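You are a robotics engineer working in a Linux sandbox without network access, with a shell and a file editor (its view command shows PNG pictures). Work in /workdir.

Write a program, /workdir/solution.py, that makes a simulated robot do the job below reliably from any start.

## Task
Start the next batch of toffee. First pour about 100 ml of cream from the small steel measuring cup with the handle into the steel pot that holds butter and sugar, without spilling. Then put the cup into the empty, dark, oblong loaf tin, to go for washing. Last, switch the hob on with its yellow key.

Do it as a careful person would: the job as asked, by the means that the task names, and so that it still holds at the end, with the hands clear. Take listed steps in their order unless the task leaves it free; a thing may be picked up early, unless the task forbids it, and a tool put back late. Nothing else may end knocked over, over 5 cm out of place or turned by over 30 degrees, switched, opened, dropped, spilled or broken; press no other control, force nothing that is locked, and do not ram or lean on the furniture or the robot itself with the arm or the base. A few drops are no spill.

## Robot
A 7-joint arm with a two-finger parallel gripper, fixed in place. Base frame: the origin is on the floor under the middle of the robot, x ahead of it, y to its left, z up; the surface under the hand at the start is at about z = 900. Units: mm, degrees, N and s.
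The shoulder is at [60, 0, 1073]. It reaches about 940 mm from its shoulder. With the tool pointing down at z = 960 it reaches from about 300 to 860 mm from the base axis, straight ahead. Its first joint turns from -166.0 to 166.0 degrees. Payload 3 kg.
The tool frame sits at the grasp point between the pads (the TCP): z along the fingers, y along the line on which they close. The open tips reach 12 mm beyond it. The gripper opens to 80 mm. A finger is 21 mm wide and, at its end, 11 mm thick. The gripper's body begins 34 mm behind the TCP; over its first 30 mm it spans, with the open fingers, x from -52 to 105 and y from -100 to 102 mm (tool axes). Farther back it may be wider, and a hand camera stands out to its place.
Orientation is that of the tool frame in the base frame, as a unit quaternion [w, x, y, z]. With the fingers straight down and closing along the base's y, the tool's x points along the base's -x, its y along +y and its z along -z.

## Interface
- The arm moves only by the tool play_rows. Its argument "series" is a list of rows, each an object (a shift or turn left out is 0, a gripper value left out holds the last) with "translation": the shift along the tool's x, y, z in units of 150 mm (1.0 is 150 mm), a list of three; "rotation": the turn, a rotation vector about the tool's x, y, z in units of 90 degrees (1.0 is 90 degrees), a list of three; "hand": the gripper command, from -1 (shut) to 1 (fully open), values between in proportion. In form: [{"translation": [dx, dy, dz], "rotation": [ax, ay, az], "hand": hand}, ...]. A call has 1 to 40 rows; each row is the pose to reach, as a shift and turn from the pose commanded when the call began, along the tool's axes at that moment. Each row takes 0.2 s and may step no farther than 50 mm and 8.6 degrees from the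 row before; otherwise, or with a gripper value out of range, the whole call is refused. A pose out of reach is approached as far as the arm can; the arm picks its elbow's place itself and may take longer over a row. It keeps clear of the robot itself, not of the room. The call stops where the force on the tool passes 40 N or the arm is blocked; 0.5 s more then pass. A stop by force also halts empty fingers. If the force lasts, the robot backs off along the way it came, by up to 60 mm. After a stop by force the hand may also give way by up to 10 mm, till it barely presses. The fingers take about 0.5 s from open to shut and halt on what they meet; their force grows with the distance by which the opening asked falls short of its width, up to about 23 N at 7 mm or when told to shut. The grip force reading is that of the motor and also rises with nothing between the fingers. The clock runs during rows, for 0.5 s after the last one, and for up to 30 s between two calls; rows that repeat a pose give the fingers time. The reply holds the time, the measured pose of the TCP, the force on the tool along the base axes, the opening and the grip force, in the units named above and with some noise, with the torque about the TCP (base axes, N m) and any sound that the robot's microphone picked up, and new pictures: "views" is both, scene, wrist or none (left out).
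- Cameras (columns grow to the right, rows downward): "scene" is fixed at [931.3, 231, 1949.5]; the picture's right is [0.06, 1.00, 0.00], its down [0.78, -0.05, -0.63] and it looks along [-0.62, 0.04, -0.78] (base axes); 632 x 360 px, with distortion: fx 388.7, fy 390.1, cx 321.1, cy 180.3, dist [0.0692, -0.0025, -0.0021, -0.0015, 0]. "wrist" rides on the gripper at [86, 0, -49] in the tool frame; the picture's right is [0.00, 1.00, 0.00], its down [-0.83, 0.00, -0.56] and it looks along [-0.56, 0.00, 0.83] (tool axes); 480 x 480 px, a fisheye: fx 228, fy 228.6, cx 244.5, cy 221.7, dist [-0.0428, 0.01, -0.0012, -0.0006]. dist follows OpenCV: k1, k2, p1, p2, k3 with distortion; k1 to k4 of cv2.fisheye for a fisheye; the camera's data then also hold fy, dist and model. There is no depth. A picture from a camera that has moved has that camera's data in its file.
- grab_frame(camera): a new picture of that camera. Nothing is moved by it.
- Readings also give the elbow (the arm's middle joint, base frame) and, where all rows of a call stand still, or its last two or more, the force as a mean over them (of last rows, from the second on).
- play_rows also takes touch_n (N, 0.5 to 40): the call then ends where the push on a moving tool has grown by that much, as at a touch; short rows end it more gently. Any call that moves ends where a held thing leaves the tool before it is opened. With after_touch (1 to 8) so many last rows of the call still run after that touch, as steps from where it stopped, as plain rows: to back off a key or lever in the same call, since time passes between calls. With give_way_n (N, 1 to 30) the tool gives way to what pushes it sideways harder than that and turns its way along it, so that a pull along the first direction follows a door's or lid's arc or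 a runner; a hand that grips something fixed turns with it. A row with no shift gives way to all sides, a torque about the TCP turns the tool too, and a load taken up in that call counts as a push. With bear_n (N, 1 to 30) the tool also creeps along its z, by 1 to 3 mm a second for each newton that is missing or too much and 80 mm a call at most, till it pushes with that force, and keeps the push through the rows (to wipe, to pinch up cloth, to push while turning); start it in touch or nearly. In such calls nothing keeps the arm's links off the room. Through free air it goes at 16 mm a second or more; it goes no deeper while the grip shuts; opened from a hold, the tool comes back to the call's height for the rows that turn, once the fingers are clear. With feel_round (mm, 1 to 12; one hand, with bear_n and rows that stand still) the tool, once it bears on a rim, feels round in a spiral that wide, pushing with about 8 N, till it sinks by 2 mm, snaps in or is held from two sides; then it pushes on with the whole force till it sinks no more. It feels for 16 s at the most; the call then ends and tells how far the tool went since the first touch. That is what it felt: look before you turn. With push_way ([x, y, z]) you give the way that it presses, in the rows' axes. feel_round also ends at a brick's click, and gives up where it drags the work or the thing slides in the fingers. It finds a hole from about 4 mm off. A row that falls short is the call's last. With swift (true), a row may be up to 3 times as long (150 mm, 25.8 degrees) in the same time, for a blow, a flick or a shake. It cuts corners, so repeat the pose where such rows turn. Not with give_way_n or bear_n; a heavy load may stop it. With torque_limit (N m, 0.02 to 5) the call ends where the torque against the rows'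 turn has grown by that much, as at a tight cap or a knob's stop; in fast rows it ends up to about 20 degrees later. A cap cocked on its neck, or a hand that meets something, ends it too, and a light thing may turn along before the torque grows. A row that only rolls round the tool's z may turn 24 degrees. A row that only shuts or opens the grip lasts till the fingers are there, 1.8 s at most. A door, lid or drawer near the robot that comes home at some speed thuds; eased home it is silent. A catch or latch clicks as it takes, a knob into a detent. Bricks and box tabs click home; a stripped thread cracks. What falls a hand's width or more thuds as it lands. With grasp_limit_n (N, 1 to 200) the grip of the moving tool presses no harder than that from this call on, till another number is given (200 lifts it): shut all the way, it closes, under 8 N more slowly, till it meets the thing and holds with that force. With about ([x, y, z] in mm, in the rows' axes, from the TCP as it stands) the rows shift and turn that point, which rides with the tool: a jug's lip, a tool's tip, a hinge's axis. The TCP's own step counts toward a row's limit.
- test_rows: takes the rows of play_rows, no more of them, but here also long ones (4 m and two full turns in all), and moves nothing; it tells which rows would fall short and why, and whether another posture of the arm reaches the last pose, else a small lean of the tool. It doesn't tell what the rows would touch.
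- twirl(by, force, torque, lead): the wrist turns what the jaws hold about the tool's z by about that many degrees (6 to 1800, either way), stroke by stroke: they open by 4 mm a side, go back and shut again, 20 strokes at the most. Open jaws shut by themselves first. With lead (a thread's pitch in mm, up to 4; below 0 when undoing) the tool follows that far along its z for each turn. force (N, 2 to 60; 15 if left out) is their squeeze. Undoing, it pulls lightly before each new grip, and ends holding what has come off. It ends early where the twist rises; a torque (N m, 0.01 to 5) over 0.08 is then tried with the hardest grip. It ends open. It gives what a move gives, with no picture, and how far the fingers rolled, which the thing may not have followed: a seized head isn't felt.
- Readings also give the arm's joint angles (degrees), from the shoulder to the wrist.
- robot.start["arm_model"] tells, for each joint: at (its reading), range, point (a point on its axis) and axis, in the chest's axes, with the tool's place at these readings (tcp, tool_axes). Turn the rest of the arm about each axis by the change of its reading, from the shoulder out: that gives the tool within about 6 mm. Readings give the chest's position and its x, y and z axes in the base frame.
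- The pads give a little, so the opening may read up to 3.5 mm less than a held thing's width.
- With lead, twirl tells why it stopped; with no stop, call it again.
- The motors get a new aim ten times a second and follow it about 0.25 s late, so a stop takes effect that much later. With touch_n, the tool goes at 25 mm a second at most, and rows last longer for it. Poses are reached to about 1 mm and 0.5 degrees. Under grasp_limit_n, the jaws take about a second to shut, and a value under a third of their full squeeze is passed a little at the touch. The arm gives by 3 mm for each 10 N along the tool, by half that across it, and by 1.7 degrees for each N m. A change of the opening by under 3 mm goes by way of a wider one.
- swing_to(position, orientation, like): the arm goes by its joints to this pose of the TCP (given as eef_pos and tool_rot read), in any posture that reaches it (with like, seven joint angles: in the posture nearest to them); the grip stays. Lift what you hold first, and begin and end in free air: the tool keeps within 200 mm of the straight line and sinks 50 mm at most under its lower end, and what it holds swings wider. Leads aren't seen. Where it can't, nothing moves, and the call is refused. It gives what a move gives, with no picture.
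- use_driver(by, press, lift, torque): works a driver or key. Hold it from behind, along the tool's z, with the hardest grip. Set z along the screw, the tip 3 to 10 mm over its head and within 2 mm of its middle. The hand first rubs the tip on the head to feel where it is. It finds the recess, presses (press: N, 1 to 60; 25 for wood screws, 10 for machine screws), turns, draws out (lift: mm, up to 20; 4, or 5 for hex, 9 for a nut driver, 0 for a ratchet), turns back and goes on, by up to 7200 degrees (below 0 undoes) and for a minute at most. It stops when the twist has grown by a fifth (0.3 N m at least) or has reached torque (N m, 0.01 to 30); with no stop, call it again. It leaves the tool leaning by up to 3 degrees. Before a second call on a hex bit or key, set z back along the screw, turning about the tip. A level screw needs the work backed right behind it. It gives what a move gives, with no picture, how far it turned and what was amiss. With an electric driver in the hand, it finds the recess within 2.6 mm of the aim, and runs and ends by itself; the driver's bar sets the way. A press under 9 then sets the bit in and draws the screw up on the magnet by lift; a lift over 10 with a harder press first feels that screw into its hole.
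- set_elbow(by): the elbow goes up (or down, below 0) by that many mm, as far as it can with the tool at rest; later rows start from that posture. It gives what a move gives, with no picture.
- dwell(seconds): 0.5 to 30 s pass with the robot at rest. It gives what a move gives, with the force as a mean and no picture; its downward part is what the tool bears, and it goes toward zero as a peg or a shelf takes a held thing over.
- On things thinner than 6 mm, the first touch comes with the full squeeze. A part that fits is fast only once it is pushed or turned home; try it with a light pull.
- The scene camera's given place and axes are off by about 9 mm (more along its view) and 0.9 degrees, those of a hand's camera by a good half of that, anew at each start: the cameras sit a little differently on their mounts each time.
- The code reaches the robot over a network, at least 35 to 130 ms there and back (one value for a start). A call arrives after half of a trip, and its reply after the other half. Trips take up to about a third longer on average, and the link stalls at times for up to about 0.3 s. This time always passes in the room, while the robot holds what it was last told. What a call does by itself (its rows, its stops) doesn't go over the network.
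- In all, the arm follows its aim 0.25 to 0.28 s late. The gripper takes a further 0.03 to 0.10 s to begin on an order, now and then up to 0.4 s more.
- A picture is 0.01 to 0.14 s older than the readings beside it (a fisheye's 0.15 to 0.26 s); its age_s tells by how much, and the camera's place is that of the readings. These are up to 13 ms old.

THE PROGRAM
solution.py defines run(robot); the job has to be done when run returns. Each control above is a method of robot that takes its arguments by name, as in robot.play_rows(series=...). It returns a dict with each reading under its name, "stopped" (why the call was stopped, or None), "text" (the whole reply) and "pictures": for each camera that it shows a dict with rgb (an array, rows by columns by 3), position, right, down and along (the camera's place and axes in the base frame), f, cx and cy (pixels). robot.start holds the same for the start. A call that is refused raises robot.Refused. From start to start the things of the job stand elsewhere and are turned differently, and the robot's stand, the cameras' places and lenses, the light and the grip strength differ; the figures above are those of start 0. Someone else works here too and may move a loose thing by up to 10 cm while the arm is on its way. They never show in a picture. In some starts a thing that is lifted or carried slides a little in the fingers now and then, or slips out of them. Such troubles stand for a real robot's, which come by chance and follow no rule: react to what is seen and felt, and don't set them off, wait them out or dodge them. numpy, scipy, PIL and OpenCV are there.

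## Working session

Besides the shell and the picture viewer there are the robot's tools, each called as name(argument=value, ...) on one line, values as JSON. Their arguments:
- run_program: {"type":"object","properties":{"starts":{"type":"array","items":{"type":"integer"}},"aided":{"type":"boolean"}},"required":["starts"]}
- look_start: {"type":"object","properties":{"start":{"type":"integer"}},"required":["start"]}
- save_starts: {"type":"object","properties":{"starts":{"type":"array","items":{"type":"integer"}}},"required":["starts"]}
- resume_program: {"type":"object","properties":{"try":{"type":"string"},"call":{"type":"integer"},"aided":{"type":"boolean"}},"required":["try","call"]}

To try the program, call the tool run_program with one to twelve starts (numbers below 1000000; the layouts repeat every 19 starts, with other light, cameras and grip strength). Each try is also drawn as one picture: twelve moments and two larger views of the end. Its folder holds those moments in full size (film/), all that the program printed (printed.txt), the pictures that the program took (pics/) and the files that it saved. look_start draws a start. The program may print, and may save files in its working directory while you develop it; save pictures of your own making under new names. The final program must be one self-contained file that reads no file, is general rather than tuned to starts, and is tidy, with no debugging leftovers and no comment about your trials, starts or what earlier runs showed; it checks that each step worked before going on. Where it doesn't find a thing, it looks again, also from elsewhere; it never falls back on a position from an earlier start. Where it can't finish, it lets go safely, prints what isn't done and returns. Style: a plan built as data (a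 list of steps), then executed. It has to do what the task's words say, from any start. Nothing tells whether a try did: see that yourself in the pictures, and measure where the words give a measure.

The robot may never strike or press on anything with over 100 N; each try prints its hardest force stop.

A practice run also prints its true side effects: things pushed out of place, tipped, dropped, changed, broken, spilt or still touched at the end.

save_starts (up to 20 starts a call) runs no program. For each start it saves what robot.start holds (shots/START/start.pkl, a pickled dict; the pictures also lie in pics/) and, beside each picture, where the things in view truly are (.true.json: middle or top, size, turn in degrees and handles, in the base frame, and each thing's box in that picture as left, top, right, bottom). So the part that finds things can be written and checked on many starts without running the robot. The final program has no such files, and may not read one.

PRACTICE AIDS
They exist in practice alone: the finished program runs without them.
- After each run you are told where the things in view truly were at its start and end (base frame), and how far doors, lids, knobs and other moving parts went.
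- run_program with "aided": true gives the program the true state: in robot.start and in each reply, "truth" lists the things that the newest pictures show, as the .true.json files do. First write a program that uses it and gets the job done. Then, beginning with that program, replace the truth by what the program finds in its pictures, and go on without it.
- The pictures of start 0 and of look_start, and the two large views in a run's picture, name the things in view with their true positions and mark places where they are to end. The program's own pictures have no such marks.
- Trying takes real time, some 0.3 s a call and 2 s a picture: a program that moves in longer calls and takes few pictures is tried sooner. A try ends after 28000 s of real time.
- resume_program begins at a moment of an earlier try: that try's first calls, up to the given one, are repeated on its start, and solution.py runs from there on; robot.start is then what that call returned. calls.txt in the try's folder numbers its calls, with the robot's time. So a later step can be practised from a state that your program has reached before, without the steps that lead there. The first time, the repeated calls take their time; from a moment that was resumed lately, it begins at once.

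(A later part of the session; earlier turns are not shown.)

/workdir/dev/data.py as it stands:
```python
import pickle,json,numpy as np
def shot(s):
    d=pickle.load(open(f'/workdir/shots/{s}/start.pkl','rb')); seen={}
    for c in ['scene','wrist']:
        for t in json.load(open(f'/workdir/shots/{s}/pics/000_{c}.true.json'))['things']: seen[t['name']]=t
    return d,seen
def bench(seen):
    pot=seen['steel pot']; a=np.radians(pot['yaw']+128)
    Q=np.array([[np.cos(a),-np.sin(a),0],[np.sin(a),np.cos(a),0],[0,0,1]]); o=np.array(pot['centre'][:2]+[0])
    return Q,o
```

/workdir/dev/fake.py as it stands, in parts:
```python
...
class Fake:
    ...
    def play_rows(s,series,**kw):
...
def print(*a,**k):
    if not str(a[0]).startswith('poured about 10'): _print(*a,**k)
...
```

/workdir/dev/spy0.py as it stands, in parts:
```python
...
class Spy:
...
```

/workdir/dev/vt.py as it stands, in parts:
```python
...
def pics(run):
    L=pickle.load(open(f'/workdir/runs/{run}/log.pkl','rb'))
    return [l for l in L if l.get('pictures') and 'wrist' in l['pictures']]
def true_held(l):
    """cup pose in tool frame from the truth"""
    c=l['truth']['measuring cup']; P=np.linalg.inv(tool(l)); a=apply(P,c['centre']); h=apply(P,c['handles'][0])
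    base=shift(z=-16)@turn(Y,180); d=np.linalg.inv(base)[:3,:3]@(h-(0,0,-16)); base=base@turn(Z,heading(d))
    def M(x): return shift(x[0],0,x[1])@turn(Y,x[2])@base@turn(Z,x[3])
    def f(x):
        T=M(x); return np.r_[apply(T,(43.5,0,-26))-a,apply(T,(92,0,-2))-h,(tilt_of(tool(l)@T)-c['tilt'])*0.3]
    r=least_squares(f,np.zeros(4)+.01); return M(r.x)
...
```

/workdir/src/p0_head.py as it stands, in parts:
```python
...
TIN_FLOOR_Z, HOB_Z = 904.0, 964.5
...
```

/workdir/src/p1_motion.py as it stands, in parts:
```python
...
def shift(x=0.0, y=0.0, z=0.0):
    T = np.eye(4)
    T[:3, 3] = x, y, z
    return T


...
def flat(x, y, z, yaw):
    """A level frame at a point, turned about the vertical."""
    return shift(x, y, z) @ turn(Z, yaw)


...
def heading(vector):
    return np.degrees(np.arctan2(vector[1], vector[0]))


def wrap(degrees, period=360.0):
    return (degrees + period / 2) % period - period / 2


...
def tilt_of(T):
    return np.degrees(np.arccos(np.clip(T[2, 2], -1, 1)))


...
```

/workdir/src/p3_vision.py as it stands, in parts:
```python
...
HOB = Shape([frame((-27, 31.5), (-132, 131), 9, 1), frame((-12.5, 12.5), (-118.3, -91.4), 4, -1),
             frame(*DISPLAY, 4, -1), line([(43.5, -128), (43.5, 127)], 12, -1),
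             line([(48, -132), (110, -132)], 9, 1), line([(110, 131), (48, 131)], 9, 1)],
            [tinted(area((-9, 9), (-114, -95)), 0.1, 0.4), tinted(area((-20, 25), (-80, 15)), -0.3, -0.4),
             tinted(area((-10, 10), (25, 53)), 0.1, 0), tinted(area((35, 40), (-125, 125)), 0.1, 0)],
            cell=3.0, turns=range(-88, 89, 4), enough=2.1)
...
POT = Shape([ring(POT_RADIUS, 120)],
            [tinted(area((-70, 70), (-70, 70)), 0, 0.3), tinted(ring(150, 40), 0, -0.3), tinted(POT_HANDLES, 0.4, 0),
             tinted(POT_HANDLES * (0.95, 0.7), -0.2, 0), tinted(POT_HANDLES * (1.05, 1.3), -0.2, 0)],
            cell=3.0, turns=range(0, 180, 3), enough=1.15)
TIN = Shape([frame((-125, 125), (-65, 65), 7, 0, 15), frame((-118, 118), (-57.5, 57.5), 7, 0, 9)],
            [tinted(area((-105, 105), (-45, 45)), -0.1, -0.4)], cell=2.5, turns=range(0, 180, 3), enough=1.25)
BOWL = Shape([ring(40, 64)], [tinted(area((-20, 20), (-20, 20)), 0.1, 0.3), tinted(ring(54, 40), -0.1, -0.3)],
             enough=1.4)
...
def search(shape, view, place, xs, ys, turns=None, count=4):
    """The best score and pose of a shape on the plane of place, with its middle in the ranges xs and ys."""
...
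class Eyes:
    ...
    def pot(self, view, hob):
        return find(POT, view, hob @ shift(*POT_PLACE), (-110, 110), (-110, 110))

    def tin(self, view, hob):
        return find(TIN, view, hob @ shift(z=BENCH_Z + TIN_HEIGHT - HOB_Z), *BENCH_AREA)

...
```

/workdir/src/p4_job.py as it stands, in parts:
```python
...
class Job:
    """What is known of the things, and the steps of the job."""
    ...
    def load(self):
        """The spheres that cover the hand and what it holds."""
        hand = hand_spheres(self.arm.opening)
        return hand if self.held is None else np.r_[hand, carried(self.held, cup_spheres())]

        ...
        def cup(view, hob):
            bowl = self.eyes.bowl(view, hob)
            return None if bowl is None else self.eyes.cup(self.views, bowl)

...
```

```bash
cd /workdir && cat > dev/shadow.py <<'E'


# ---- practice only: logs the errors of what is seen against the truth
_run = run
def run(robot):
    import traceback
    spy = Spy(robot); spy.yaw0 = spy.truth['steel pot']['yaw'] if 'steel pot' in spy.truth else None
    notes = []
    def err(T, W, period=360):
        if T is None: return 'None'
        D = np.linalg.inv(W) @ T; return f'({D[0,3]:.1f},{D[1,3]:.1f},{wrap(heading(D[:3,0]),period):.0f})'
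    def hob(): p = spy.truth['steel pot']; return flat(*p['centre'][:2], HOB_Z, p['yaw'] + 128) @ shift(-181)
    def watch(name, text):
        f = getattr(Eyes, name)
        def g(self, *a):
            r = f(self, *a)
            try: t = text(self, r, *a)
            except Exception as e: t = repr(e)[:30]
            if t: notes.append(t); spy.log[-1].setdefault('notes', []).append(t)
            return r
        setattr(Eyes, name, g)
    sc = lambda: f'{search.last[-1]:.2f}'
    watch('hob', lambda s, r, *a: f'hob {sc()}' if r is None else '')
    watch('calibrate', lambda s, r, v, h: f'cal {err(r, hob())}' if r is None or len(v) == 3 else '')
    watch('pot', lambda s, r, *a: f'pot {sc()}{err(r, spy.pot(), 180)}')
    watch('tin', lambda s, r, *a: f'tin {sc()}{err(r, spy.tin(), 180) if r is not None else ""}')
    watch('bowl', lambda s, r, *a: f'bowl {sc()}' if r is None or search.last[-1] < 1.6 else '')
    watch('cup', lambda s, r, *a: f'cup {err(r, spy.cup())}')
    watch('again', lambda s, r, shape, *a: f'{"HPTB"[[HOB, POT, TIN, BOWL].index(shape)]} {sc()}' + err(r, [hob, spy.pot, spy.tin, spy.cup][[HOB, POT, TIN, BOWL].index(shape)](), 180))
    watch('cup_in_tin', lambda s, r, *a: f'in {sc()} tilt {spy.truth["measuring cup"]["tilt"]}')
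    watch('display_changed', lambda s, r, *a: f'lcd {s.last:.2f}')
    def held(s, r, v, tool, old):
        spy.holding = True; spy.log[-1]['held'] = r; spy.log[-1]['mount'] = s.mount.copy()
        return f'[{s.last:.2f} {r[0,3]:.0f},{r[2,3]+16:.0f} {tilt_of(tool @ r):.0f}/{spy.truth["measuring cup"]["tilt"]}]'
    watch('held_cup', held)
    at = Job.attempt
    def attempt(self, name, step):
        spy.tag = step.__name__; spy.job = self; r = at(self, name, step)
        if spy.tag in ('pour', 'switch_on') or not r: print(' '.join(notes)); notes.clear()
        return r
    Job.attempt = attempt
    try: _run(spy)
    except Exception: print(traceback.format_exc()[-600:])
    pickle.dump(spy.log, open('log.pkl', 'wb'))
E
cat > dev/build.sh <<'E'
#!/bin/bash
cd /workdir
if [ "$1" = shadow ]; then cat src/p0_head.py src/p1_motion.py src/p3_vision.py src/p4_job.py dev/spy0.py dev/shadow.py > solution.py
else cat src/p0_head.py src/p1_motion.py src/p3_vision.py src/p4_job.py | grep -v "# DEV" > solution.py; fi
python3 -c "import ast;ast.parse(open('/workdir/solution.py').read())"; wc -l solution.py
E
chmod +x dev/build.sh; dev/build.sh shadow
```

```text
1210 solution.py
```

run_program(starts=[2,5,8,22], aided=true)

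```text
start 2: the program ran to its end; ended at 315 s after 70 calls; force stops 0; side effects: none; picture: runs/013_start2/film.png
truly, at the start (base frame, mm): measuring cup middle [392.0, 535.0, 926.0], turned -48.0 degrees; steel pot middle [620.0, 325.0, 1040.0], turned -83.0 degrees; loaf tin middle [243.0, 704.0, 935.0], turned 60.0 degrees; hob power key middle [565.0, 123.0, 964.0], slid to -0.0 (shut 0.0, open 2.0)
truly, at the end (base frame, mm): measuring cup middle [243.0, 682.0, 930.0], turned -109.0 degrees; steel pot middle [620.0, 325.0, 1040.0], turned -83.0 degrees; loaf tin middle [243.0, 704.0, 935.0], turned 60.0 degrees; hob power key middle [565.0, 123.0, 964.0], slid to -0.0 (shut 0.0, open 2.0); hob minus key middle [505.0, 184.0, 964.0], slid to -0.0 (shut 0.0, open 2.0); hob plus key middle [531.0, 157.0, 964.0], slid to -0.0 (shut 0.0, open 2.0); butter piece middle [546.0, 317.0, 1066.0], turned -135.0 degrees; butter piece middle [613.0, 262.0, 1059.0], turned -123.0 degrees; butter piece middle [614.0, 336.0, 1058.0], turned -121.0 degrees; butter piece middle [661.0, 301.0, 1063.0], turned -117.0 degrees; induction hob middle [596.0, 301.0, 932.0], turned -45.0 degrees; butter piece middle [601.0, 386.0, 1043.0], turned -131.0 degrees; butter piece middle [663.0, 360.0, 1042.0], turned -125.0 degrees; bench scale power key middle [678.0, 29.0, 939.0], slid to -0.0 (shut 0.0, open 2.0); bench scale middle [799.0, 53.0, 939.0], turned -45.0 degrees
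truly, parts that move: hob power key slides from 0 (shut) to 2 (open) mm: -0 at the start, -0 to 1.4 on the way, -0 at the end; hob minus key slides from 0 (shut) to 2 (open) mm: -0 at the start, -0 to -0 on the way, -0 at the end; hob plus key slides from 0 (shut) to 2 (open) mm: -0 at the start, -0 to -0 on the way, -0 at the end; spice scale tare key slides from 0 (shut) to 2 (open) mm: -0 at the start, -0 to -0 on the way, -0 at the end; bench scale power key slides from 0 (shut) to 2 (open) mm: -0 at the start, -0 to -0 on the way, -0 at the end; calculator plus key slides from 0 (shut) to 2 (open) mm: -0 at the start, -0 to -0 on the way, -0 at the end; calculator equals key slides from 0 (shut) to 2 (open) mm: -0 at the start, -0 to -0 on the way, -0 at the end; calculator minus key slides from 0 (shut) to 2 (open) mm: -0 at the start, -0 to -0 on the way, -0 at the end
poured about 101 ml of the 123 ml in the cup
hob 1.25 cal (0.5,0.6,0) pot 1.86(-2.8,1.7,-82) tin 1.66(0.2,0.7,0) cup (2.0,1.0,-1) tin 1.63(0.3,0.0,1) B 1.87(1.4,-0.1,-1) [0.79 0,-1 0/0] [0.63 -1,-3 2/3] P 1.13None [0.72 -1,-2 0/2] pot 1.50(-2.2,4.7,-4) [0.80 1,0 3/3] P 1.33(0.9,0.4,-7) [0.66 1,-1 55/57] [0.71 -0,-1 63/63]
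[0.66 1,-1 9/11] T 1.36(0.1,0.6,1) tin 1.68(0.1,0.3,1) in 2.36 tilt 0 H 2.67(0.4,0.4,0) H 2.67(0.5,0.6,0) lcd 0.79
all steps done

start 5: the program ran to its end; ended at 339 s after 75 calls; force stops 0; side effects: none; picture: runs/013_start5/film.png
truly, at the start (base frame, mm): measuring cup middle [346.0, 275.0, 926.0], turned -45.0 degrees; steel pot middle [655.0, 360.0, 1040.0], turned -83.0 degrees; loaf tin middle [238.0, 871.0, 935.0], turned 111.0 degrees; hob power key middle [601.0, 159.0, 964.0], slid to -0.0 (shut 0.0, open 2.0)
truly, at the end (base frame, mm): measuring cup middle [240.0, 868.0, 930.0], turned 118.0 degrees; steel pot middle [655.0, 360.0, 1040.0], turned -83.0 degrees; loaf tin middle [238.0, 871.0, 935.0], turned 111.0 degrees; hob power key middle [601.0, 159.0, 964.0], slid to -0.0 (shut 0.0, open 2.0); butter piece middle [581.0, 352.0, 1066.0], turned -135.0 degrees; hob minus key middle [540.0, 219.0, 964.0], slid to -0.0 (shut 0.0, open 2.0); hob plus key middle [567.0, 193.0, 964.0], slid to -0.0 (shut 0.0, open 2.0); butter piece middle [649.0, 297.0, 1059.0], turned -123.0 degrees; butter piece middle [650.0, 371.0, 1058.0], turned -121.0 degrees; butter piece middle [696.0, 336.0, 1063.0], turned -117.0 degrees; butter piece middle [637.0, 421.0, 1043.0], turned -131.0 degrees; muscovado sugar brick middle [682.0, 333.0, 996.0], turned -135.0 degrees; induction hob middle [631.0, 336.0, 932.0], turned -45.0 degrees; butter piece middle [698.0, 395.0, 1042.0], turned -125.0 degrees; bench scale power key middle [713.0, 64.0, 939.0], slid to -0.0 (shut 0.0, open 2.0)
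truly, parts that move: hob power key slides from 0 (shut) to 2 (open) mm: -0 at the start, -0 to -0 on the way, -0 at the end; hob minus key slides from 0 (shut) to 2 (open) mm: -0 at the start, -0 to -0 on the way, -0 at the end; hob plus key slides from 0 (shut) to 2 (open) mm: -0 at the start, -0 to -0 on the way, -0 at the end; bench scale power key slides from 0 (shut) to 2 (open) mm: -0 at the start, -0 to -0 on the way, -0 at the end; cloth drawer slides from 0 (shut) to 400 (open) mm: 0 at the start, 0 to 0 on the way, 0 at the end; thermometer power key slides from 0 (shut) to 2 (open) mm: -0 at the start, -0 to -0 on the way, -0 at the end
poured about 105 ml of the 121 ml in the cup
cal (1.3,0.8,-0) pot 1.82(-1.6,1.4,-4) tin 1.80(1.0,-0.2,-0) bowl 0.97 bowl 1.00 bowl 1.06 cup (0.8,1.5,-0) tin 1.27(5.2,-1.6,0) B 2.01(-0.2,1.0,-0) [0.87 -1,-0 0/0] [0.94 -1,0 0/0] P 1.13(0.8,0.1,5) [0.96 -1,0 55/56] [0.95 -0,0 63/63] [0.96 -1,-0 66/66]
could not switch the hob on: the arm finds no clear way
could not switch the hob on: the arm finds no clear way
could not switch the hob on: the arm finds no clear way
[0.98 -0,1 20/20] T 1.35(-1.3,0.4,-0) tin 1.68(1.6,-0.1,-0) in 2.23 tilt 0 H 2.66(1.5,1.2,-0) H 2.66(1.4,1.0,-0) H 2.67(1.3,0.8,-0)
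not done: switch the hob on

start 8: the program ran to its end; ended at 291 s after 66 calls; force stops 0; side effects: none; picture: runs/013_start8/film.png
truly, at the start (base frame, mm): measuring cup middle [440.0, 649.0, 926.0], turned -30.0 degrees; steel pot middle [690.0, 325.0, 1040.0], turned -83.0 degrees; loaf tin middle [137.0, 792.0, 935.0], turned -134.0 degrees; hob power key middle [636.0, 123.0, 964.0], slid to -0.0 (shut 0.0, open 2.0); recipe sheet middle [695.0, 463.0, 1488.0]; pin magnet middle [632.0, 512.0, 1608.0], turned 36.0 degrees
truly, at the end (base frame, mm): measuring cup middle [142.0, 809.0, 930.0], turned 58.0 degrees; steel pot middle [690.0, 325.0, 1040.0], turned -83.0 degrees; loaf tin middle [137.0, 792.0, 935.0], turned -134.0 degrees; hob power key middle [636.0, 123.0, 964.0], slid to -0.0 (shut 0.0, open 2.0); hob minus key middle [575.0, 184.0, 964.0], slid to -0.0 (shut 0.0, open 2.0); hob plus key middle [602.0, 157.0, 964.0], slid to -0.0 (shut 0.0, open 2.0); butter piece middle [616.0, 317.0, 1066.0], turned -135.0 degrees; butter piece middle [684.0, 262.0, 1059.0], turned -123.0 degrees; butter piece middle [685.0, 336.0, 1058.0], turned -121.0 degrees; butter piece middle [731.0, 301.0, 1063.0], turned -117.0 degrees; muscovado sugar brick middle [718.0, 298.0, 996.0], turned -135.0 degrees; induction hob middle [666.0, 301.0, 932.0], turned -45.0 degrees; butter piece middle [672.0, 386.0, 1043.0], turned -131.0 degrees; butter piece middle [734.0, 360.0, 1042.0], turned -125.0 degrees; bench scale power key middle [749.0, 29.0, 939.0], slid to -0.0 (shut 0.0, open 2.0)
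truly, parts that move: hob power key slides from 0 (shut) to 2 (open) mm: -0 at the start, -0 to 1.3 on the way, -0 at the end; hob minus key slides from 0 (shut) to 2 (open) mm: -0 at the start, -0 to -0 on the way, -0 at the end; hob plus key slides from 0 (shut) to 2 (open) mm: -0 at the start, -0 to -0 on the way, -0 at the end; bench scale power key slides from 0 (shut) to 2 (open) mm: -0 at the start, -0 to -0 on the way, -0 at the end; spice scale tare key slides from 0 (shut) to 2 (open) mm: -0 at the start, -0 to -0 on the way, -0 at the end; spice scale power key slides from 0 (shut) to 2 (open) mm: -0 at the start, -0 to -0 on the way, -0 at the end; calculator plus key slides from 0 (shut) to 2 (open) mm: -0 at the start, -0 to -0 on the way, -0 at the end; cloth drawer slides from 0 (shut) to 400 (open) mm: 0 at the start, 0 to 0 on the way, 0 at the end
poured about 99 ml of the 121 ml in the cup
cal (-0.3,0.1,0) pot 1.87(1.3,-3.7,-85) tin 1.66(0.7,0.8,0) cup (2.3,-0.5,-1) tin 1.69(1.4,0.4,1) B 1.97(2.2,-0.7,-1) [0.73 -6,1 1/0] [0.89 -6,1 1/1] P 1.31(1.4,1.1,86) [0.90 -7,2 56/56] [0.82 -6,1 63/63]
[0.89 -6,1 0/0] T 1.47(-0.4,-0.8,0) tin 1.55(1.3,-0.0,0) in 2.21 tilt 0 H 2.67(-0.1,-0.3,0) H 2.68(-0.2,-0.0,0) lcd 0.78
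all steps done

start 22: the program ran to its end; ended at 529 s after 107 calls; force stops 0; side effects: spilled 45 ml or g; something was spilt; picture: runs/013_start22/film.png
truly, at the start (base frame, mm): measuring cup middle [610.0, 183.0, 926.0], turned 96.0 degrees; steel pot middle [718.0, -209.0, 1040.0], turned -128.0 degrees; loaf tin middle [828.0, 319.0, 935.0], turned 172.0 degrees; hob power key middle [537.0, -313.0, 964.0], slid to -0.0 (shut 0.0, open 2.0); recipe sheet middle [819.0, -114.0, 1488.0]
truly, at the end (base frame, mm): measuring cup middle [643.0, 123.0, 926.0], turned 56.0 degrees; steel pot middle [718.0, -209.0, 1040.0], turned -128.0 degrees; loaf tin middle [828.0, 319.0, 935.0], turned 172.0 degrees; hob power key middle [537.0, -313.0, 964.0], slid to -0.0 (shut 0.0, open 2.0); butter piece middle [660.0, -162.0, 1066.0], turned 180.0 degrees; butter piece middle [748.0, -153.0, 1043.0], turned -176.0 degrees; muscovado sugar brick middle [718.0, -170.0, 996.0], turned 180.0 degrees; butter piece middle [722.0, -197.0, 1058.0], turned -166.0 degrees; induction hob middle [684.0, -209.0, 932.0], turned -90.0 degrees; probe thermometer middle [900.0, 75.0, 909.0], turned -90.0 degrees; thermometer power key middle [900.0, 184.0, 919.0], slid to -0.0 (shut 0.0, open 2.0); hob minus key middle [537.0, -227.0, 964.0], slid to -0.0 (shut 0.0, open 2.0); butter piece middle [773.0, -215.0, 1042.0], turned -170.0 degrees; butter piece middle [669.0, -249.0, 1059.0], turned -168.0 degrees; butter piece middle [730.0, -255.0, 1063.0], turned -162.0 degrees; hob plus key middle [537.0, -265.0, 964.0], slid to -0.0 (shut 0.0, open 2.0)
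truly, parts that move: hob power key slides from 0 (shut) to 2 (open) mm: -0 at the start, -0 to -0 on the way, -0 at the end; hob minus key slides from 0 (shut) to 2 (open) mm: -0 at the start, -0 to -0 on the way, -0 at the end; hob plus key slides from 0 (shut) to 2 (open) mm: -0 at the start, -0 to -0 on the way, -0 at the end; bench scale power key slides from 0 (shut) to 2 (open) mm: -0 at the start, -0 to -0 on the way, -0 at the end; spice scale tare key slides from 0 (shut) to 2 (open) mm: -0 at the start, -0 to -0 on the way, -0 at the end; spice scale power key slides from 0 (shut) to 2 (open) mm: -0 at the start, -0 to -0 on the way, -0 at the end; calculator plus key slides from 0 (shut) to 2 (open) mm: -0 at the start, -0 to -0 on the way, -0 at the end; calculator equals key slides from 0 (shut) to 2 (open) mm: -0 at the start, -0 to -0 on the way, -0 at the end
could not pick up the cup: the cup slipped out of the fingers
poured about 74 ml of the 76 ml in the cup
could not pour the cream into the pot: too little cream has left the cup
poured about 74 ml of the 76 ml in the cup
could not pour the cream into the pot: too little cream has left the cup
poured about 77 ml of the 76 ml in the cup
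could not pour the cream into the pot: too little cream has left the cup
cal (-0.0,1.3,-0) pot 1.73(1.1,-0.8,-85) tin 1.54(0.3,0.8,-1) cup (1.6,-1.0,2) tin 1.56(-0.8,0.8,-0) B 1.91(1.1,-1.4,2) [0.93 -2,1 1/0] cup (1.6,0.4,1) tin 1.79(-1.9,-0.1,-1) B 1.60(1.7,1.0,1) [0.83 -3,-0 0/0] [0.66 -6,0 2/6] P 1.41None [0.74 -8,4 2/5] pot 1.52(-2.2,3.8,-4) [0.68 -11,3 6/9] P 1.41None [0.67 -9,-0 0/5] pot 1.60(0.6,-1.7,-1) [0.61 -14,7 1/6] P 1.44(0.3,1.4,2) [0.69 -24,16 95/83] [0.75 -18,9 2/8] P 1.40(-1.1,0.4,2) [0.61 -18,6 73/74] [0.68 -30,17 100/86] [0.61 -26,8 14/20] P 1.54(-1.3,0.1,2) [0.66 -22,3 79/79] [0.64 -20,-0 90/90]
not done: pour the cream into the pot; put the cup into the tin; switch the hob on
```

```bash
cd /workdir && cat > dev/showlog.py <<'E'
import pickle,sys,numpy as np
L=pickle.load(open(f'/workdir/runs/{sys.argv[1]}/log.pkl','rb')); a,b=(int(sys.argv[2]),int(sys.argv[3])) if len(sys.argv)>2 else (0,999)
for k,l in enumerate(L):
    if a<=k<b:
        c=l['truth'].get('measuring cup',{}); kw=l['kw']
        print(k,l['tag'],l['call'][:5],len(kw.get('series',[])) or kw.get('seconds',''),{x:y for x,y in kw.items() if x not in('series','seconds')} or '',l.get('t'),np.round(l.get('eef_pos',[0])).tolist(),'o',l.get('opening'),'g',l.get('gripper_force'),'f',l.get('mean force',l.get('ft_force')),l.get('stopped') or '',l.get('heard') or '',(c.get('centre'),c.get('yaw'),c.get('tilt')) if l.get('pictures') else '',*l.get('notes',[]))
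E
python3 dev/showlog.py 013_start22 17 62
```

```text
17 pick_up play_ 10  52.9 [641.0, 125.0, 1121.0] o 79.9 g 0.1 f [-0.7, -0.7, 0.4]   
18 pick_up play_ 7  54.9 [641.0, 125.0, 1011.0] o 79.9 g 0.1 f [-0.2, 0.4, 1.1]   
19 pick_up play_ 1 {'views': 'wrist'} 55.6 [641.0, 125.0, 1011.0] o 79.9 g 0.2 f [0.25, 0.14, 0.08]   ([610.0, 183.0, 926.0], 96.0, 0) B 1.91(1.1,-1.4,2)
20 pick_up play_ 8  58.2 [642.0, 125.0, 986.0] o 79.9 g 0.1 f [0.6, -0.5, 0.0]   
21 pick_up play_ 11 {'touch_n': 3} 61.4 [641.0, 124.0, 936.0] o 79.9 g 0.1 f [-0.7, -0.6, 0.8]   
22 pick_up play_ 14 {'touch_n': 6} 64.7 [615.0, 141.0, 936.0] o 79.9 g 0.0 f [0.1, 0.0, -1.1]   
23 pick_up play_ 4  66.3 [615.0, 141.0, 936.0] o 77.7 g 26.2 f [-0.05, 0.04, -0.07]   
24 pick_up play_ 1 {'views': 'wrist'} 67.0 [615.0, 141.0, 936.0] o 77.7 g 26.2 f [0.56, -0.33, 0.21]   ([610.0, 183.0, 926.0], 96.0, 0) [0.93 -2,1 1/0]
25 pick_up play_ 18  74.0 [616.0, 141.0, 1045.0] o 0.1 g 18.5 f [0.0, 0.0, 0.3] stopped in row 18: the held thing left the tool; the commanded pose is now the measured one  
26 pick_up play_ 12  77.0 [616.0, 141.0, 1105.0] o 0.1 g 18.4 f [1.1, -1.4, 0.1]   
27 pick_up play_ 4  78.8 [616.0, 141.0, 1105.0] o 80.3 g 0.1 f [-0.1, -0.06, 0.16]   
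28 pick_up play_ 1 {'views': 'wrist'} 79.5 [616.0, 141.0, 1105.0] o 80.3 g 0.0 f [-0.04, 0.26, 0.22]   ([710.0, 79.0, 926.0], -25.0, 0)
29 pick_up play_ 6  82.9 [662.0, 101.0, 1122.0] o 80.3 g 0.1 f [-0.9, -0.1, 0.2]   
30 pick_up play_ 1 {'views': 'wrist'} 83.7 [662.0, 101.0, 1122.0] o 80.3 g 0.1 f [0.13, -0.31, -0.08]   ([710.0, 79.0, 926.0], -25.0, 0) cup (1.6,0.4,1) tin 1.79(-1.9,-0.1,-1)
31 pick_up play_ 10  96.8 [699.0, 110.0, 1121.0] o 80.3 g 0.0 f [0.0, -0.1, 0.6]   
32 pick_up play_ 7  98.8 [702.0, 111.0, 1010.0] o 80.3 g 0.1 f [0.6, -0.7, -1.0]   
33 pick_up play_ 1 {'views': 'wrist'} 99.6 [702.0, 111.0, 1010.0] o 80.3 g 0.1 f [-0.19, 0.29, 0.22]   ([710.0, 79.0, 926.0], -25.0, 0) B 1.60(1.7,1.0,1)
34 pick_up play_ 15  103.6 [646.0, 85.0, 984.0] o 80.3 g 0.1 f [-0.7, 0.3, -0.1]   
35 pick_up play_ 11 {'touch_n': 3} 106.7 [646.0, 85.0, 936.0] o 80.3 g 0.0 f [-0.4, 0.3, 0.3]   
36 pick_up play_ 15 {'touch_n': 6} 110.3 [672.0, 98.0, 936.0] o 80.3 g 0.2 f [-0.3, -0.1, 0.3]   
37 pick_up play_ 4  111.9 [672.0, 98.0, 936.0] o 77.5 g 26.2 f [-0.14, -0.02, -0.15]   
38 pick_up play_ 1 {'views': 'wrist'} 112.6 [672.0, 98.0, 936.0] o 77.5 g 26.0 f [0.28, 0.36, -0.11]   ([710.0, 81.0, 926.0], -25.0, 0) [0.83 -3,-0 0/0]
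39 pick_up play_ 18  119.9 [674.0, 97.0, 1046.0] o 77.5 g 25.5 f [0.2, 0.2, -1.2]   
40 pour play_ 11  124.2 [673.0, 98.0, 1200.0] o 77.5 g 25.4 f [0.1, 0.1, -1.3]   
41 pour play_ 26  130.0 [689.0, -254.0, 1199.0] o 77.4 g 25.6 f [0.0, -0.4, -1.0]   
42 pour play_ 6  131.8 [688.0, -253.0, 1173.0] o 77.4 g 25.7 f [0.1, 0.3, -1.5]   
43 pour play_ 1 {'views': 'wrist'} 132.6 [688.0, -253.0, 1173.0] o 77.4 g 25.7 f [0.13, -0.24, -1.48]   ([720.0, -225.0, 1158.0], 38.0, 6) [0.66 -6,0 2/6] P 1.41None
44 pour play_ 24  141.8 [698.0, -203.0, 1286.0] o 77.4 g 25.9 f [-0.5, 0.6, -1.9]   
45 pour play_ 1 {'views': 'wrist'} 142.5 [698.0, -203.0, 1286.0] o 77.4 g 25.7 f [-0.11, 0.15, -1.38]   ([717.0, -241.0, 1272.0], -69.0, 5) [0.74 -8,4 2/5] pot 1.52(-2.2,3.8,-4)
46 pour play_ 24  153.2 [696.0, -259.0, 1177.0] o 77.4 g 26.0 f [0.3, -0.4, -1.2]   
47 pour play_ 1 {'views': 'wrist'} 153.9 [695.0, -259.0, 1177.0] o 77.4 g 26.0 f [-0.27, 0.16, -1.34]   ([727.0, -229.0, 1160.0], 38.0, 9) [0.68 -11,3 6/9] P 1.41None
48 pour play_ 24  163.2 [698.0, -204.0, 1286.0] o 77.4 g 25.5 f [0.1, 0.3, -1.9]   
49 pour play_ 1 {'views': 'wrist'} 163.9 [698.0, -203.0, 1286.0] o 77.4 g 25.5 f [-0.03, 0.21, -1.5]   ([719.0, -243.0, 1272.0], -69.0, 5) [0.67 -9,-0 0/5] pot 1.60(0.6,-1.7,-1)
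50 pour play_ 24  174.9 [689.0, -255.0, 1170.0] o 77.4 g 25.3 f [0.8, 0.1, -2.0]   
51 pour play_ 1 {'views': 'wrist'} 175.7 [689.0, -255.0, 1170.0] o 77.4 g 25.3 f [-0.26, 0.19, -1.5]   ([720.0, -224.0, 1155.0], 38.0, 6) [0.61 -14,7 1/6] P 1.44(0.3,1.4,2)
52 pour play_ 6  181.3 [688.0, -260.0, 1177.0] o 77.4 g 25.3 f [-0.1, 0.3, -1.5]   
53 pour dwell 2  183.8 [688.0, -260.0, 1178.0] o 77.4 g 26.1 f [-0.18, -0.16, -1.37]   
54 pour dwell 20.0  204.4 [688.0, -260.0, 1178.0] o 77.4 g 25.6 f [-0.06, 0.05, -1.4]   
55 pour dwell 20.0  224.9 [688.0, -260.0, 1178.0] o 77.4 g 25.6 f [0.0, 0.02, -1.48]   
56 pour play_ 39  233.4 [688.0, -255.0, 1203.0] o 77.4 g 25.3 f [-0.6, 0.0, -0.3]   
57 pour play_ 39  241.8 [688.0, -228.0, 1230.0] o 77.2 g 25.3 f [0.3, -0.2, -1.0]   
58 pour dwell 2  244.4 [688.0, -228.0, 1231.0] o 77.2 g 25.2 f [-0.06, -0.21, -0.79]   
59 pour dwell 20.0  264.9 [688.0, -228.0, 1231.0] o 77.2 g 25.4 f [0.05, 0.01, -0.74]   
60 pour play_ 1 {'views': 'wrist'} 265.7 [688.0, -228.0, 1231.0] o 77.2 g 24.7 f [-0.03, 0.0, -0.7]   ([719.0, -236.0, 1197.0], 2.0, 83) [0.69 -24,16 95/83]
61 pour play_ 37  276.7 [689.0, -270.0, 1180.0] o 77.2 g 24.8 f [0.0, -0.2, -0.3]   
```

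View /workdir/runs/013_start22/film.png

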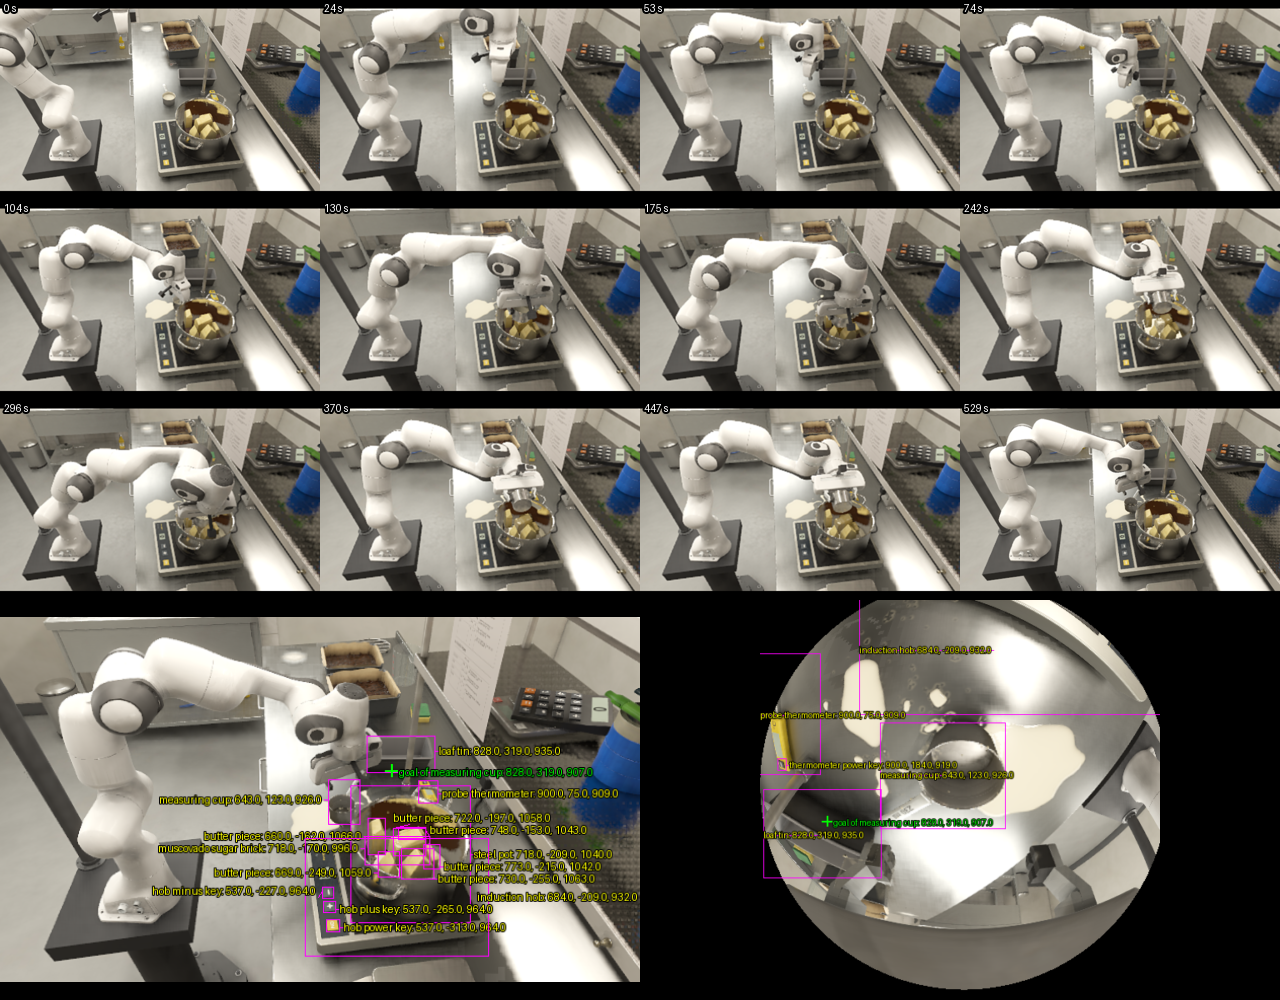

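```bash
cd /workdir && sed -n 20,28p runs/013_start22/calls.txt | cut -c1-160; cat > solution.py <<'E'
import numpy as np
def run(robot):
    for k in range(9):
        r=robot.play_rows(series=[{"translation":[0,0,-6*j/150]} for j in (1,2)],views="wrist")
        c=[t for t in r["truth"] if t["name"]=="measuring cup"]
        print(r["t"],np.round(r["eef_pos"]),r["opening"],r["gripper_force"],r["stopped"],r.get("heard"),[(t["centre"],t["yaw"],t["tilt"]) for t in c])
E
```

```text
20 58.2 s play_rows
21 61.4 s play_rows
22 64.7 s play_rows
23 66.3 s play_rows
24 67.0 s play_rows
25 74.0 s play_rows
26 77.0 s play_rows
27 78.8 s play_rows
28 79.5 s play_rows
```

resume_program(try="013_start22", call=24, aided=true)

```text
start 22: the program ran to its end; ended at 77 s after 9 calls; force stops 0; side effects: spilled 45 ml or g; something was spilt; picture: runs/014_start22/film.png
truly, at the start (base frame, mm): measuring cup middle [610.0, 183.0, 926.0], turned 96.0 degrees; steel pot middle [718.0, -209.0, 1040.0], turned -128.0 degrees; loaf tin middle [828.0, 319.0, 935.0], turned 172.0 degrees; hob power key middle [537.0, -313.0, 964.0], slid to -0.0 (shut 0.0, open 2.0); recipe sheet middle [819.0, -114.0, 1488.0]
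truly, at the end (base frame, mm): measuring cup middle [544.0, 199.0, 926.0], turned 124.0 degrees; steel pot middle [718.0, -209.0, 1040.0], turned -128.0 degrees; loaf tin middle [828.0, 319.0, 935.0], turned 172.0 degrees; hob power key middle [537.0, -313.0, 964.0], slid to -0.0 (shut 0.0, open 2.0); butter piece middle [660.0, -162.0, 1066.0], turned -180.0 degrees; probe thermometer middle [900.0, 75.0, 909.0], turned -90.0 degrees; butter piece middle [748.0, -153.0, 1043.0], turned -176.0 degrees; muscovado sugar brick middle [718.0, -170.0, 996.0], turned -180.0 degrees; butter piece middle [722.0, -197.0, 1058.0], turned -166.0 degrees; induction hob middle [684.0, -209.0, 932.0], turned -90.0 degrees; hob minus key middle [537.0, -227.0, 964.0], slid to -0.0 (shut 0.0, open 2.0); butter piece middle [773.0, -215.0, 1042.0], turned -170.0 degrees; butter piece middle [669.0, -249.0, 1059.0], turned -168.0 degrees; muscovado sugar brick middle [718.0, -247.0, 996.0], turned 180.0 degrees; butter piece middle [730.0, -255.0, 1063.0], turned -162.0 degrees; hob cord middle [972.0, -30.0, 909.0]
truly, parts that move: hob power key slides from 0 (shut) to 2 (open) mm: -0 at the start, -0 to -0 on the way, -0 at the end; hob minus key slides from 0 (shut) to 2 (open) mm: -0 at the start, -0 to -0 on the way, -0 at the end; hob plus key slides from 0 (shut) to 2 (open) mm: -0 at the start, -0 to -0 on the way, -0 at the end; bench scale power key slides from 0 (shut) to 2 (open) mm: -0 at the start, -0 to -0 on the way, -0 at the end; spice scale tare key slides from 0 (shut) to 2 (open) mm: -0 at the start, -0 to -0 on the way, -0 at the end; spice scale power key slides from 0 (shut) to 2 (open) mm: -0 at the start, -0 to -0 on the way, -0 at the end; calculator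 plus key slides from 0 (shut) to 2 (open) mm: -0 at the start, -0 to -0 on the way, -0 at the end; calculator equals key slides from 0 (shut) to 2 (open) mm: -0 at the start, -0 to -0 on the way, -0 at the end
67.9 [616. 142. 948.] 77.6 26.3 None None [([611.0, 183.0, 938.0], 96.0, 0)]
68.8 [616. 141. 960.] 77.6 26.1 None None [([612.0, 183.0, 950.0], 96.0, 0)]
69.8 [616. 141. 971.] 77.6 25.7 None None [([612.0, 183.0, 962.0], 96.0, 0)]
70.8 [617. 140. 983.] 77.6 26.2 None None [([612.0, 182.0, 973.0], 96.0, 0)]
71.8 [616. 140. 995.] 77.6 26.3 None None [([612.0, 182.0, 985.0], 96.0, 0)]
72.8 [ 617.  141. 1008.] 77.6 25.7 None None [([612.0, 183.0, 998.0], 96.0, 0)]
73.8 [ 616.  141. 1020.] 77.6 25.8 None None [([611.0, 183.0, 1010.0], 96.0, 0)]
75.8 [ 616.  141. 1033.] 0.0 18.7 stopped in row 2: the held thing left the tool; the commanded pose is now the measured one None [([544.0, 199.0, 926.0], 124.0, 0)]
76.7 [ 616.  141. 1045.] 0.0 18.9 None None [([544.0, 199.0, 926.0], 124.0, 0)]
```

```bash
cd /workdir/dev && cat > t9.py <<'E'
from vt import *
for run in sys.argv[1:]:
    print('==',run); prev=None; path=0
    L=pickle.load(open(f'/workdir/runs/{run}/log.pkl','rb'))
    for k,l in enumerate(L):
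        if 'eef_pos' not in l: continue
        if 70<l['opening']<79.3:
            if prev is not None: path+=np.linalg.norm(np.subtract(l['eef_pos'],prev))
            prev=l['eef_pos']
            if l.get('pictures') and 'measuring cup' in l['truth']:
                c=l['truth']['measuring cup']; H=true_held(l); up=H[:3,2]
                print(k,l['t'],'z',round(l['eef_pos'][2]),'path',round(path),'o',l['opening'],'held',H[[0,2],3].round(1),'pitch',round(np.degrees(np.arctan2(-up[0],-up[2])),1),'tilt',c['tilt'],'| seen',*( [l['held'][[0,2],3].round(1),round(np.degrees(np.arctan2(-l['held'][0,2],-l['held'][2,2])),1)] if 'held' in l else []))
        else: prev=None; path=0
E
python3 t9.py 013_start22 013_start2 013_start8 009_start3 009_start1 011_start1 2>&1 | cut -c1-150
```

```text
== 013_start22
24 67.0 z 936 path 0 o 77.7 held [ -1.2 -15.8] pitch 0.3 tilt 0 | seen [ -2.1 -15.3] -0.8
38 112.6 z 936 path 0 o 77.5 held [  1.4 -16.4] pitch 0.1 tilt 0 | seen [ -3.  -16.2] -0.1
43 132.6 z 1173 path 642 o 77.4 held [ -2.8 -13.5] pitch 6.5 tilt 6 | seen [ -5.8 -15.7] 1.9
45 142.5 z 1286 path 766 o 77.4 held [ -3.4 -13.4] pitch 6.7 tilt 5 | seen [ -8.5 -12. ] 3.8
47 153.9 z 1177 path 889 o 77.4 held [ -6.9 -12. ] pitch 13.6 tilt 9 | seen [-11.  -13.3] 10.1
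49 163.9 z 1286 path 1012 o 77.4 held [ -7.7 -12.8] pitch 14.7 tilt 5 | seen [ -9.  -16.2] 10.0
51 175.7 z 1170 path 1139 o 77.4 held [ -7.1 -12.3] pitch 16.7 tilt 6 | seen [-14.   -9.1] 11.2
60 265.7 z 1231 path 1213 o 77.2 held [ -7.4 -12.7] pitch 14.1 tilt 83 | seen [-23.5  -0.1] 24.0
67 290.8 z 1180 path 1334 o 77.2 held [ -7.  -12.6] pitch 17.7 tilt 8 | seen [-17.7  -6.7] 21.9
74 339.0 z 1234 path 1410 o 77.1 held [-10.8 -12.9] pitch 15.0 tilt 74 | seen [-18.   -9.9] 12.9
78 370.4 z 1237 path 1419 o 77.1 held [-11.9 -14.2] pitch 11.0 tilt 86 | seen [-30.1   0.9] 23.0
86 397.6 z 1179 path 1558 o 77.1 held [-13.5 -14. ] pitch 4.8 tilt 20 | seen [-25.9  -8.3] 8.9
93 447.5 z 1243 path 1645 o 77.1 held [-14.9 -14.4] pitch 7.5 tilt 79 | seen [-21.7 -13.4] 5.8
97 478.2 z 1240 path 1651 o 77.1 held [-15.4 -15.4] pitch 8.4 tilt 90 | seen [-19.9 -16.2] 6.1
== 013_start2
25 74.4 z 935 path 0 o 77.8 held [ -0.2 -16.6] pitch -0.3 tilt 0 | seen [  0.4 -16.8] -0.1
31 101.4 z 1173 path 713 o 77.3 held [ -0.1 -17.8] pitch -2.4 tilt 3 | seen [ -1.3 -19.1] -2.2
33 109.1 z 1285 path 838 o 77.3 held [ -0.5 -16.5] pitch -1.4 tilt 2 | seen [ -1.  -18.4] -2.4
35 118.8 z 1171 path 963 o 77.3 held [  0.6 -16.2] pitch -4.7 tilt 3 | seen [  0.8 -15.8] -5.7
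44 203.0 z 1191 path 988 o 76.6 held [  0.8 -15.8] pitch -4.4 tilt 57 | seen [  0.8 -16.6] -4.7
48 232.6 z 1189 path 991 o 76.6 held [  1.  -16.1] pitch -4.6 tilt 63 | seen [ -0.  -16.8] -3.6
54 263.4 z 1059 path 1757 o 76.6 held [  1.7 -16.3] pitch -7.8 tilt 11 | seen [  0.9 -16.6] -7.0
== 013_start8
23 71.7 z 937 path 0 o 77.7 held [ -1.9 -15. ] pitch 12.6 tilt 0 | seen [ -5.6 -15. ] 12.1
28 91.0 z 1174 path 780 o 77.7 held [ -3.4 -15.1] pitch 13.4 tilt 1 | seen [ -5.9 -15. ] 12.9
37 176.8 z 1204 path 812 o 77.5 held [ -2.8 -14.2] pitch 12.3 tilt 56 | seen [ -6.7 -13.9] 12.9
41 206.6 z 1212 path 821 o 77.5 held [ -2.8 -15. ] pitch 13.1 tilt 63 | seen [ -6.4 -14.6] 12.9
48 235.2 z 1058 path 1784 o 77.5 held [ -2.5 -14.5] pitch 12.5 tilt 0 | seen [ -6.3 -14.8] 13.1
== 009_start3
8 15.7 z 932 path 0 o 78.0 held [ -0.2 -20.1] pitch 0.2 tilt 0 | seen
16 32.6 z 1203 path 271 o 78.0 held [ -0.1 -20.5] pitch 0.2 tilt 0 | seen
26 64.5 z 1202 path 1230 o 77.7 held [ -1.3 -14.4] pitch 6.5 tilt 6 | seen
== 009_start1
8 16.7 z 932 path 0 o 77.7 held [  1.1 -19.7] pitch -0.4 tilt 0 | seen
16 34.1 z 1203 path 271 o 77.4 held [  0.9 -18.4] pitch 2.9 tilt 3 | seen
26 66.6 z 1202 path 1228 o 77.4 held [  0.3 -18.4] pitch 3.1 tilt 3 | seen
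== 011_start1
```

```bash
cd /workdir && cat > solution.py <<'E'
import numpy as np
def show(r):
    c=[t for t in r["truth"] if t["name"]=="measuring cup"]
    print(r["t"],np.round(r["eef_pos"]),r["opening"],r["gripper_force"],r["stopped"],r.get("heard"),[(t["centre"],t["yaw"],t["tilt"]) for t in c])
def run(robot):
    show(robot.play_rows(series=[{"translation":[0,0,-8*j/150]} for j in range(1,11)],views="wrist"))
    show(robot.play_rows(series=[{"hand":1}]*4,views="wrist"))
E
```

```text
(no output)
```

resume_program(try="013_start22", call=24, aided=true)

```text
start 22: the program ran to its end; ended at 71 s after 2 calls; force stops 0; side effects: spilled 20 ml or g; something was spilt; picture: runs/015_start22/film.png
truly, at the start (base frame, mm): measuring cup middle [610.0, 183.0, 926.0], turned 96.0 degrees; steel pot middle [718.0, -209.0, 1040.0], turned -128.0 degrees; loaf tin middle [828.0, 319.0, 935.0], turned 172.0 degrees; hob power key middle [537.0, -313.0, 964.0], slid to -0.0 (shut 0.0, open 2.0); recipe sheet middle [819.0, -114.0, 1488.0]
truly, at the end (base frame, mm): measuring cup middle [575.0, 191.0, 933.0], turned 118.0 degrees; steel pot middle [718.0, -209.0, 1040.0], turned -128.0 degrees; loaf tin middle [828.0, 319.0, 935.0], turned 172.0 degrees; hob power key middle [537.0, -313.0, 964.0], slid to -0.0 (shut 0.0, open 2.0); probe thermometer middle [900.0, 75.0, 909.0], turned -90.0 degrees; butter piece middle [660.0, -162.0, 1066.0], turned -180.0 degrees; butter piece middle [748.0, -153.0, 1043.0], turned -176.0 degrees; muscovado sugar brick middle [718.0, -170.0, 996.0], turned -180.0 degrees; butter piece middle [722.0, -197.0, 1058.0], turned -166.0 degrees; induction hob middle [684.0, -209.0,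 932.0], turned -90.0 degrees; hob minus key middle [537.0, -227.0, 964.0], slid to -0.0 (shut 0.0, open 2.0); butter piece middle [773.0, -215.0, 1042.0], turned -170.0 degrees; butter piece middle [669.0, -249.0, 1059.0], turned -168.0 degrees; muscovado sugar brick middle [718.0, -247.0, 996.0], turned 180.0 degrees; hob cord middle [972.0, -30.0, 909.0]; butter piece middle [730.0, -255.0, 1063.0], turned -162.0 degrees
truly, parts that move: hob power key slides from 0 (shut) to 2 (open) mm: -0 at the start, -0 to -0 on the way, -0 at the end; hob minus key slides from 0 (shut) to 2 (open) mm: -0 at the start, -0 to -0 on the way, -0 at the end; cloth drawer slides from 0 (shut) to 400 (open) mm: 0 at the start, 0 to 0 on the way, 0 at the end
69.5 [ 616.  140. 1014.] 77.6 26.0 None None [([611.0, 182.0, 1004.0], 96.0, 0)]
70.9 [ 616.  141. 1014.] 80.2 0.2 None thud [([577.0, 192.0, 930.0], 117.0, 4)]
```

```bash
cd /workdir && cat > solution.py <<'E'
import numpy as np
def show(r):
    c=[t for t in r["truth"] if t["name"]=="measuring cup"]
    print(r["t"],np.round(r["eef_pos"]),r["opening"],r["gripper_force"],r["stopped"],r.get("heard"),[(t["centre"],t["yaw"],t["tilt"]) for t in c])
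def run(robot):
    robot.play_rows(series=[{"hand":1}]*4)
    show(robot.play_rows(series=[{"translation":[0,0,3*j/150]} for j in range(1,6)],views="wrist"))
    robot.play_rows(series=[{"hand":-1}]*4)
    show(robot.play_rows(series=[{"translation":[0,0,-8*j/150]} for j in range(1,11)],views="wrist"))
    for k in range(5):
        show(robot.play_rows(series=[{"translation":[0,0,-5*j/150]} for j in range(1,3)],views="both"))
E
```

```text
(no output)
```

resume_program(try="013_start22", call=24, aided=true)

```text
start 22: the program ran to its end; ended at 80 s after 9 calls; force stops 0; side effects: spilled 123 ml or g; something was spilt; picture: runs/016_start22/film.png
truly, at the start (base frame, mm): measuring cup middle [610.0, 183.0, 926.0], turned 96.0 degrees; steel pot middle [718.0, -209.0, 1040.0], turned -128.0 degrees; loaf tin middle [828.0, 319.0, 935.0], turned 172.0 degrees; hob power key middle [537.0, -313.0, 964.0], slid to -0.0 (shut 0.0, open 2.0); recipe sheet middle [819.0, -114.0, 1488.0]
truly, at the end (base frame, mm): measuring cup middle [509.0, 138.0, 929.0], turned 126.0 degrees; steel pot middle [718.0, -209.0, 1040.0], turned -128.0 degrees; loaf tin middle [828.0, 319.0, 935.0], turned 172.0 degrees; hob power key middle [537.0, -313.0, 964.0], slid to -0.0 (shut 0.0, open 2.0); butter piece middle [660.0, -162.0, 1066.0], turned -180.0 degrees; probe thermometer middle [900.0, 75.0, 909.0], turned -90.0 degrees; butter piece middle [748.0, -153.0, 1043.0], turned -176.0 degrees; muscovado sugar brick middle [718.0, -170.0, 996.0], turned -180.0 degrees; butter piece middle [722.0, -197.0, 1058.0], turned -166.0 degrees; induction hob middle [684.0, -209.0, 932.0], turned -90.0 degrees; hob minus key middle [537.0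, -227.0, 964.0], slid to -0.0 (shut 0.0, open 2.0); butter piece middle [773.0, -215.0, 1042.0], turned -170.0 degrees; butter piece middle [669.0, -249.0, 1059.0], turned -168.0 degrees; muscovado sugar brick middle [718.0, -247.0, 996.0], turned 180.0 degrees; butter piece middle [730.0, -255.0, 1063.0], turned -162.0 degrees; hob cord middle [972.0, -30.0, 909.0]
truly, parts that move: hob power key slides from 0 (shut) to 2 (open) mm: -0 at the start, -0 to -0 on the way, -0 at the end; hob minus key slides from 0 (shut) to 2 (open) mm: -0 at the start, -0 to -0 on the way, -0 at the end; cloth drawer slides from 0 (shut) to 400 (open) mm: 0 at the start, 0 to 0 on the way, 0 at the end
69.8 [617. 142. 925.] 80.0 0.2 None None [([610.0, 183.0, 926.0], 96.0, 1)]
74.0 [ 615.  141. 1002.] 76.8 26.1 None None [([609.0, 183.0, 1002.0], 96.0, 2)]
75.0 [ 617.  141. 1011.] 76.8 26.1 None None [([611.0, 183.0, 1012.0], 96.0, 2)]
76.0 [ 616.  141. 1021.] 76.8 25.8 None None [([610.0, 183.0, 1022.0], 96.0, 2)]
77.0 [ 615.  141. 1031.] 76.8 25.5 None None [([610.0, 183.0, 1032.0], 96.0, 2)]
77.9 [ 616.  141. 1041.] 76.8 25.5 None None [([610.0, 183.0, 1042.0], 96.0, 2)]
79.5 [ 617.  141. 1052.] 0.0 20.5 None thud [([509.0, 139.0, 928.0], 126.0, 85)]
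```

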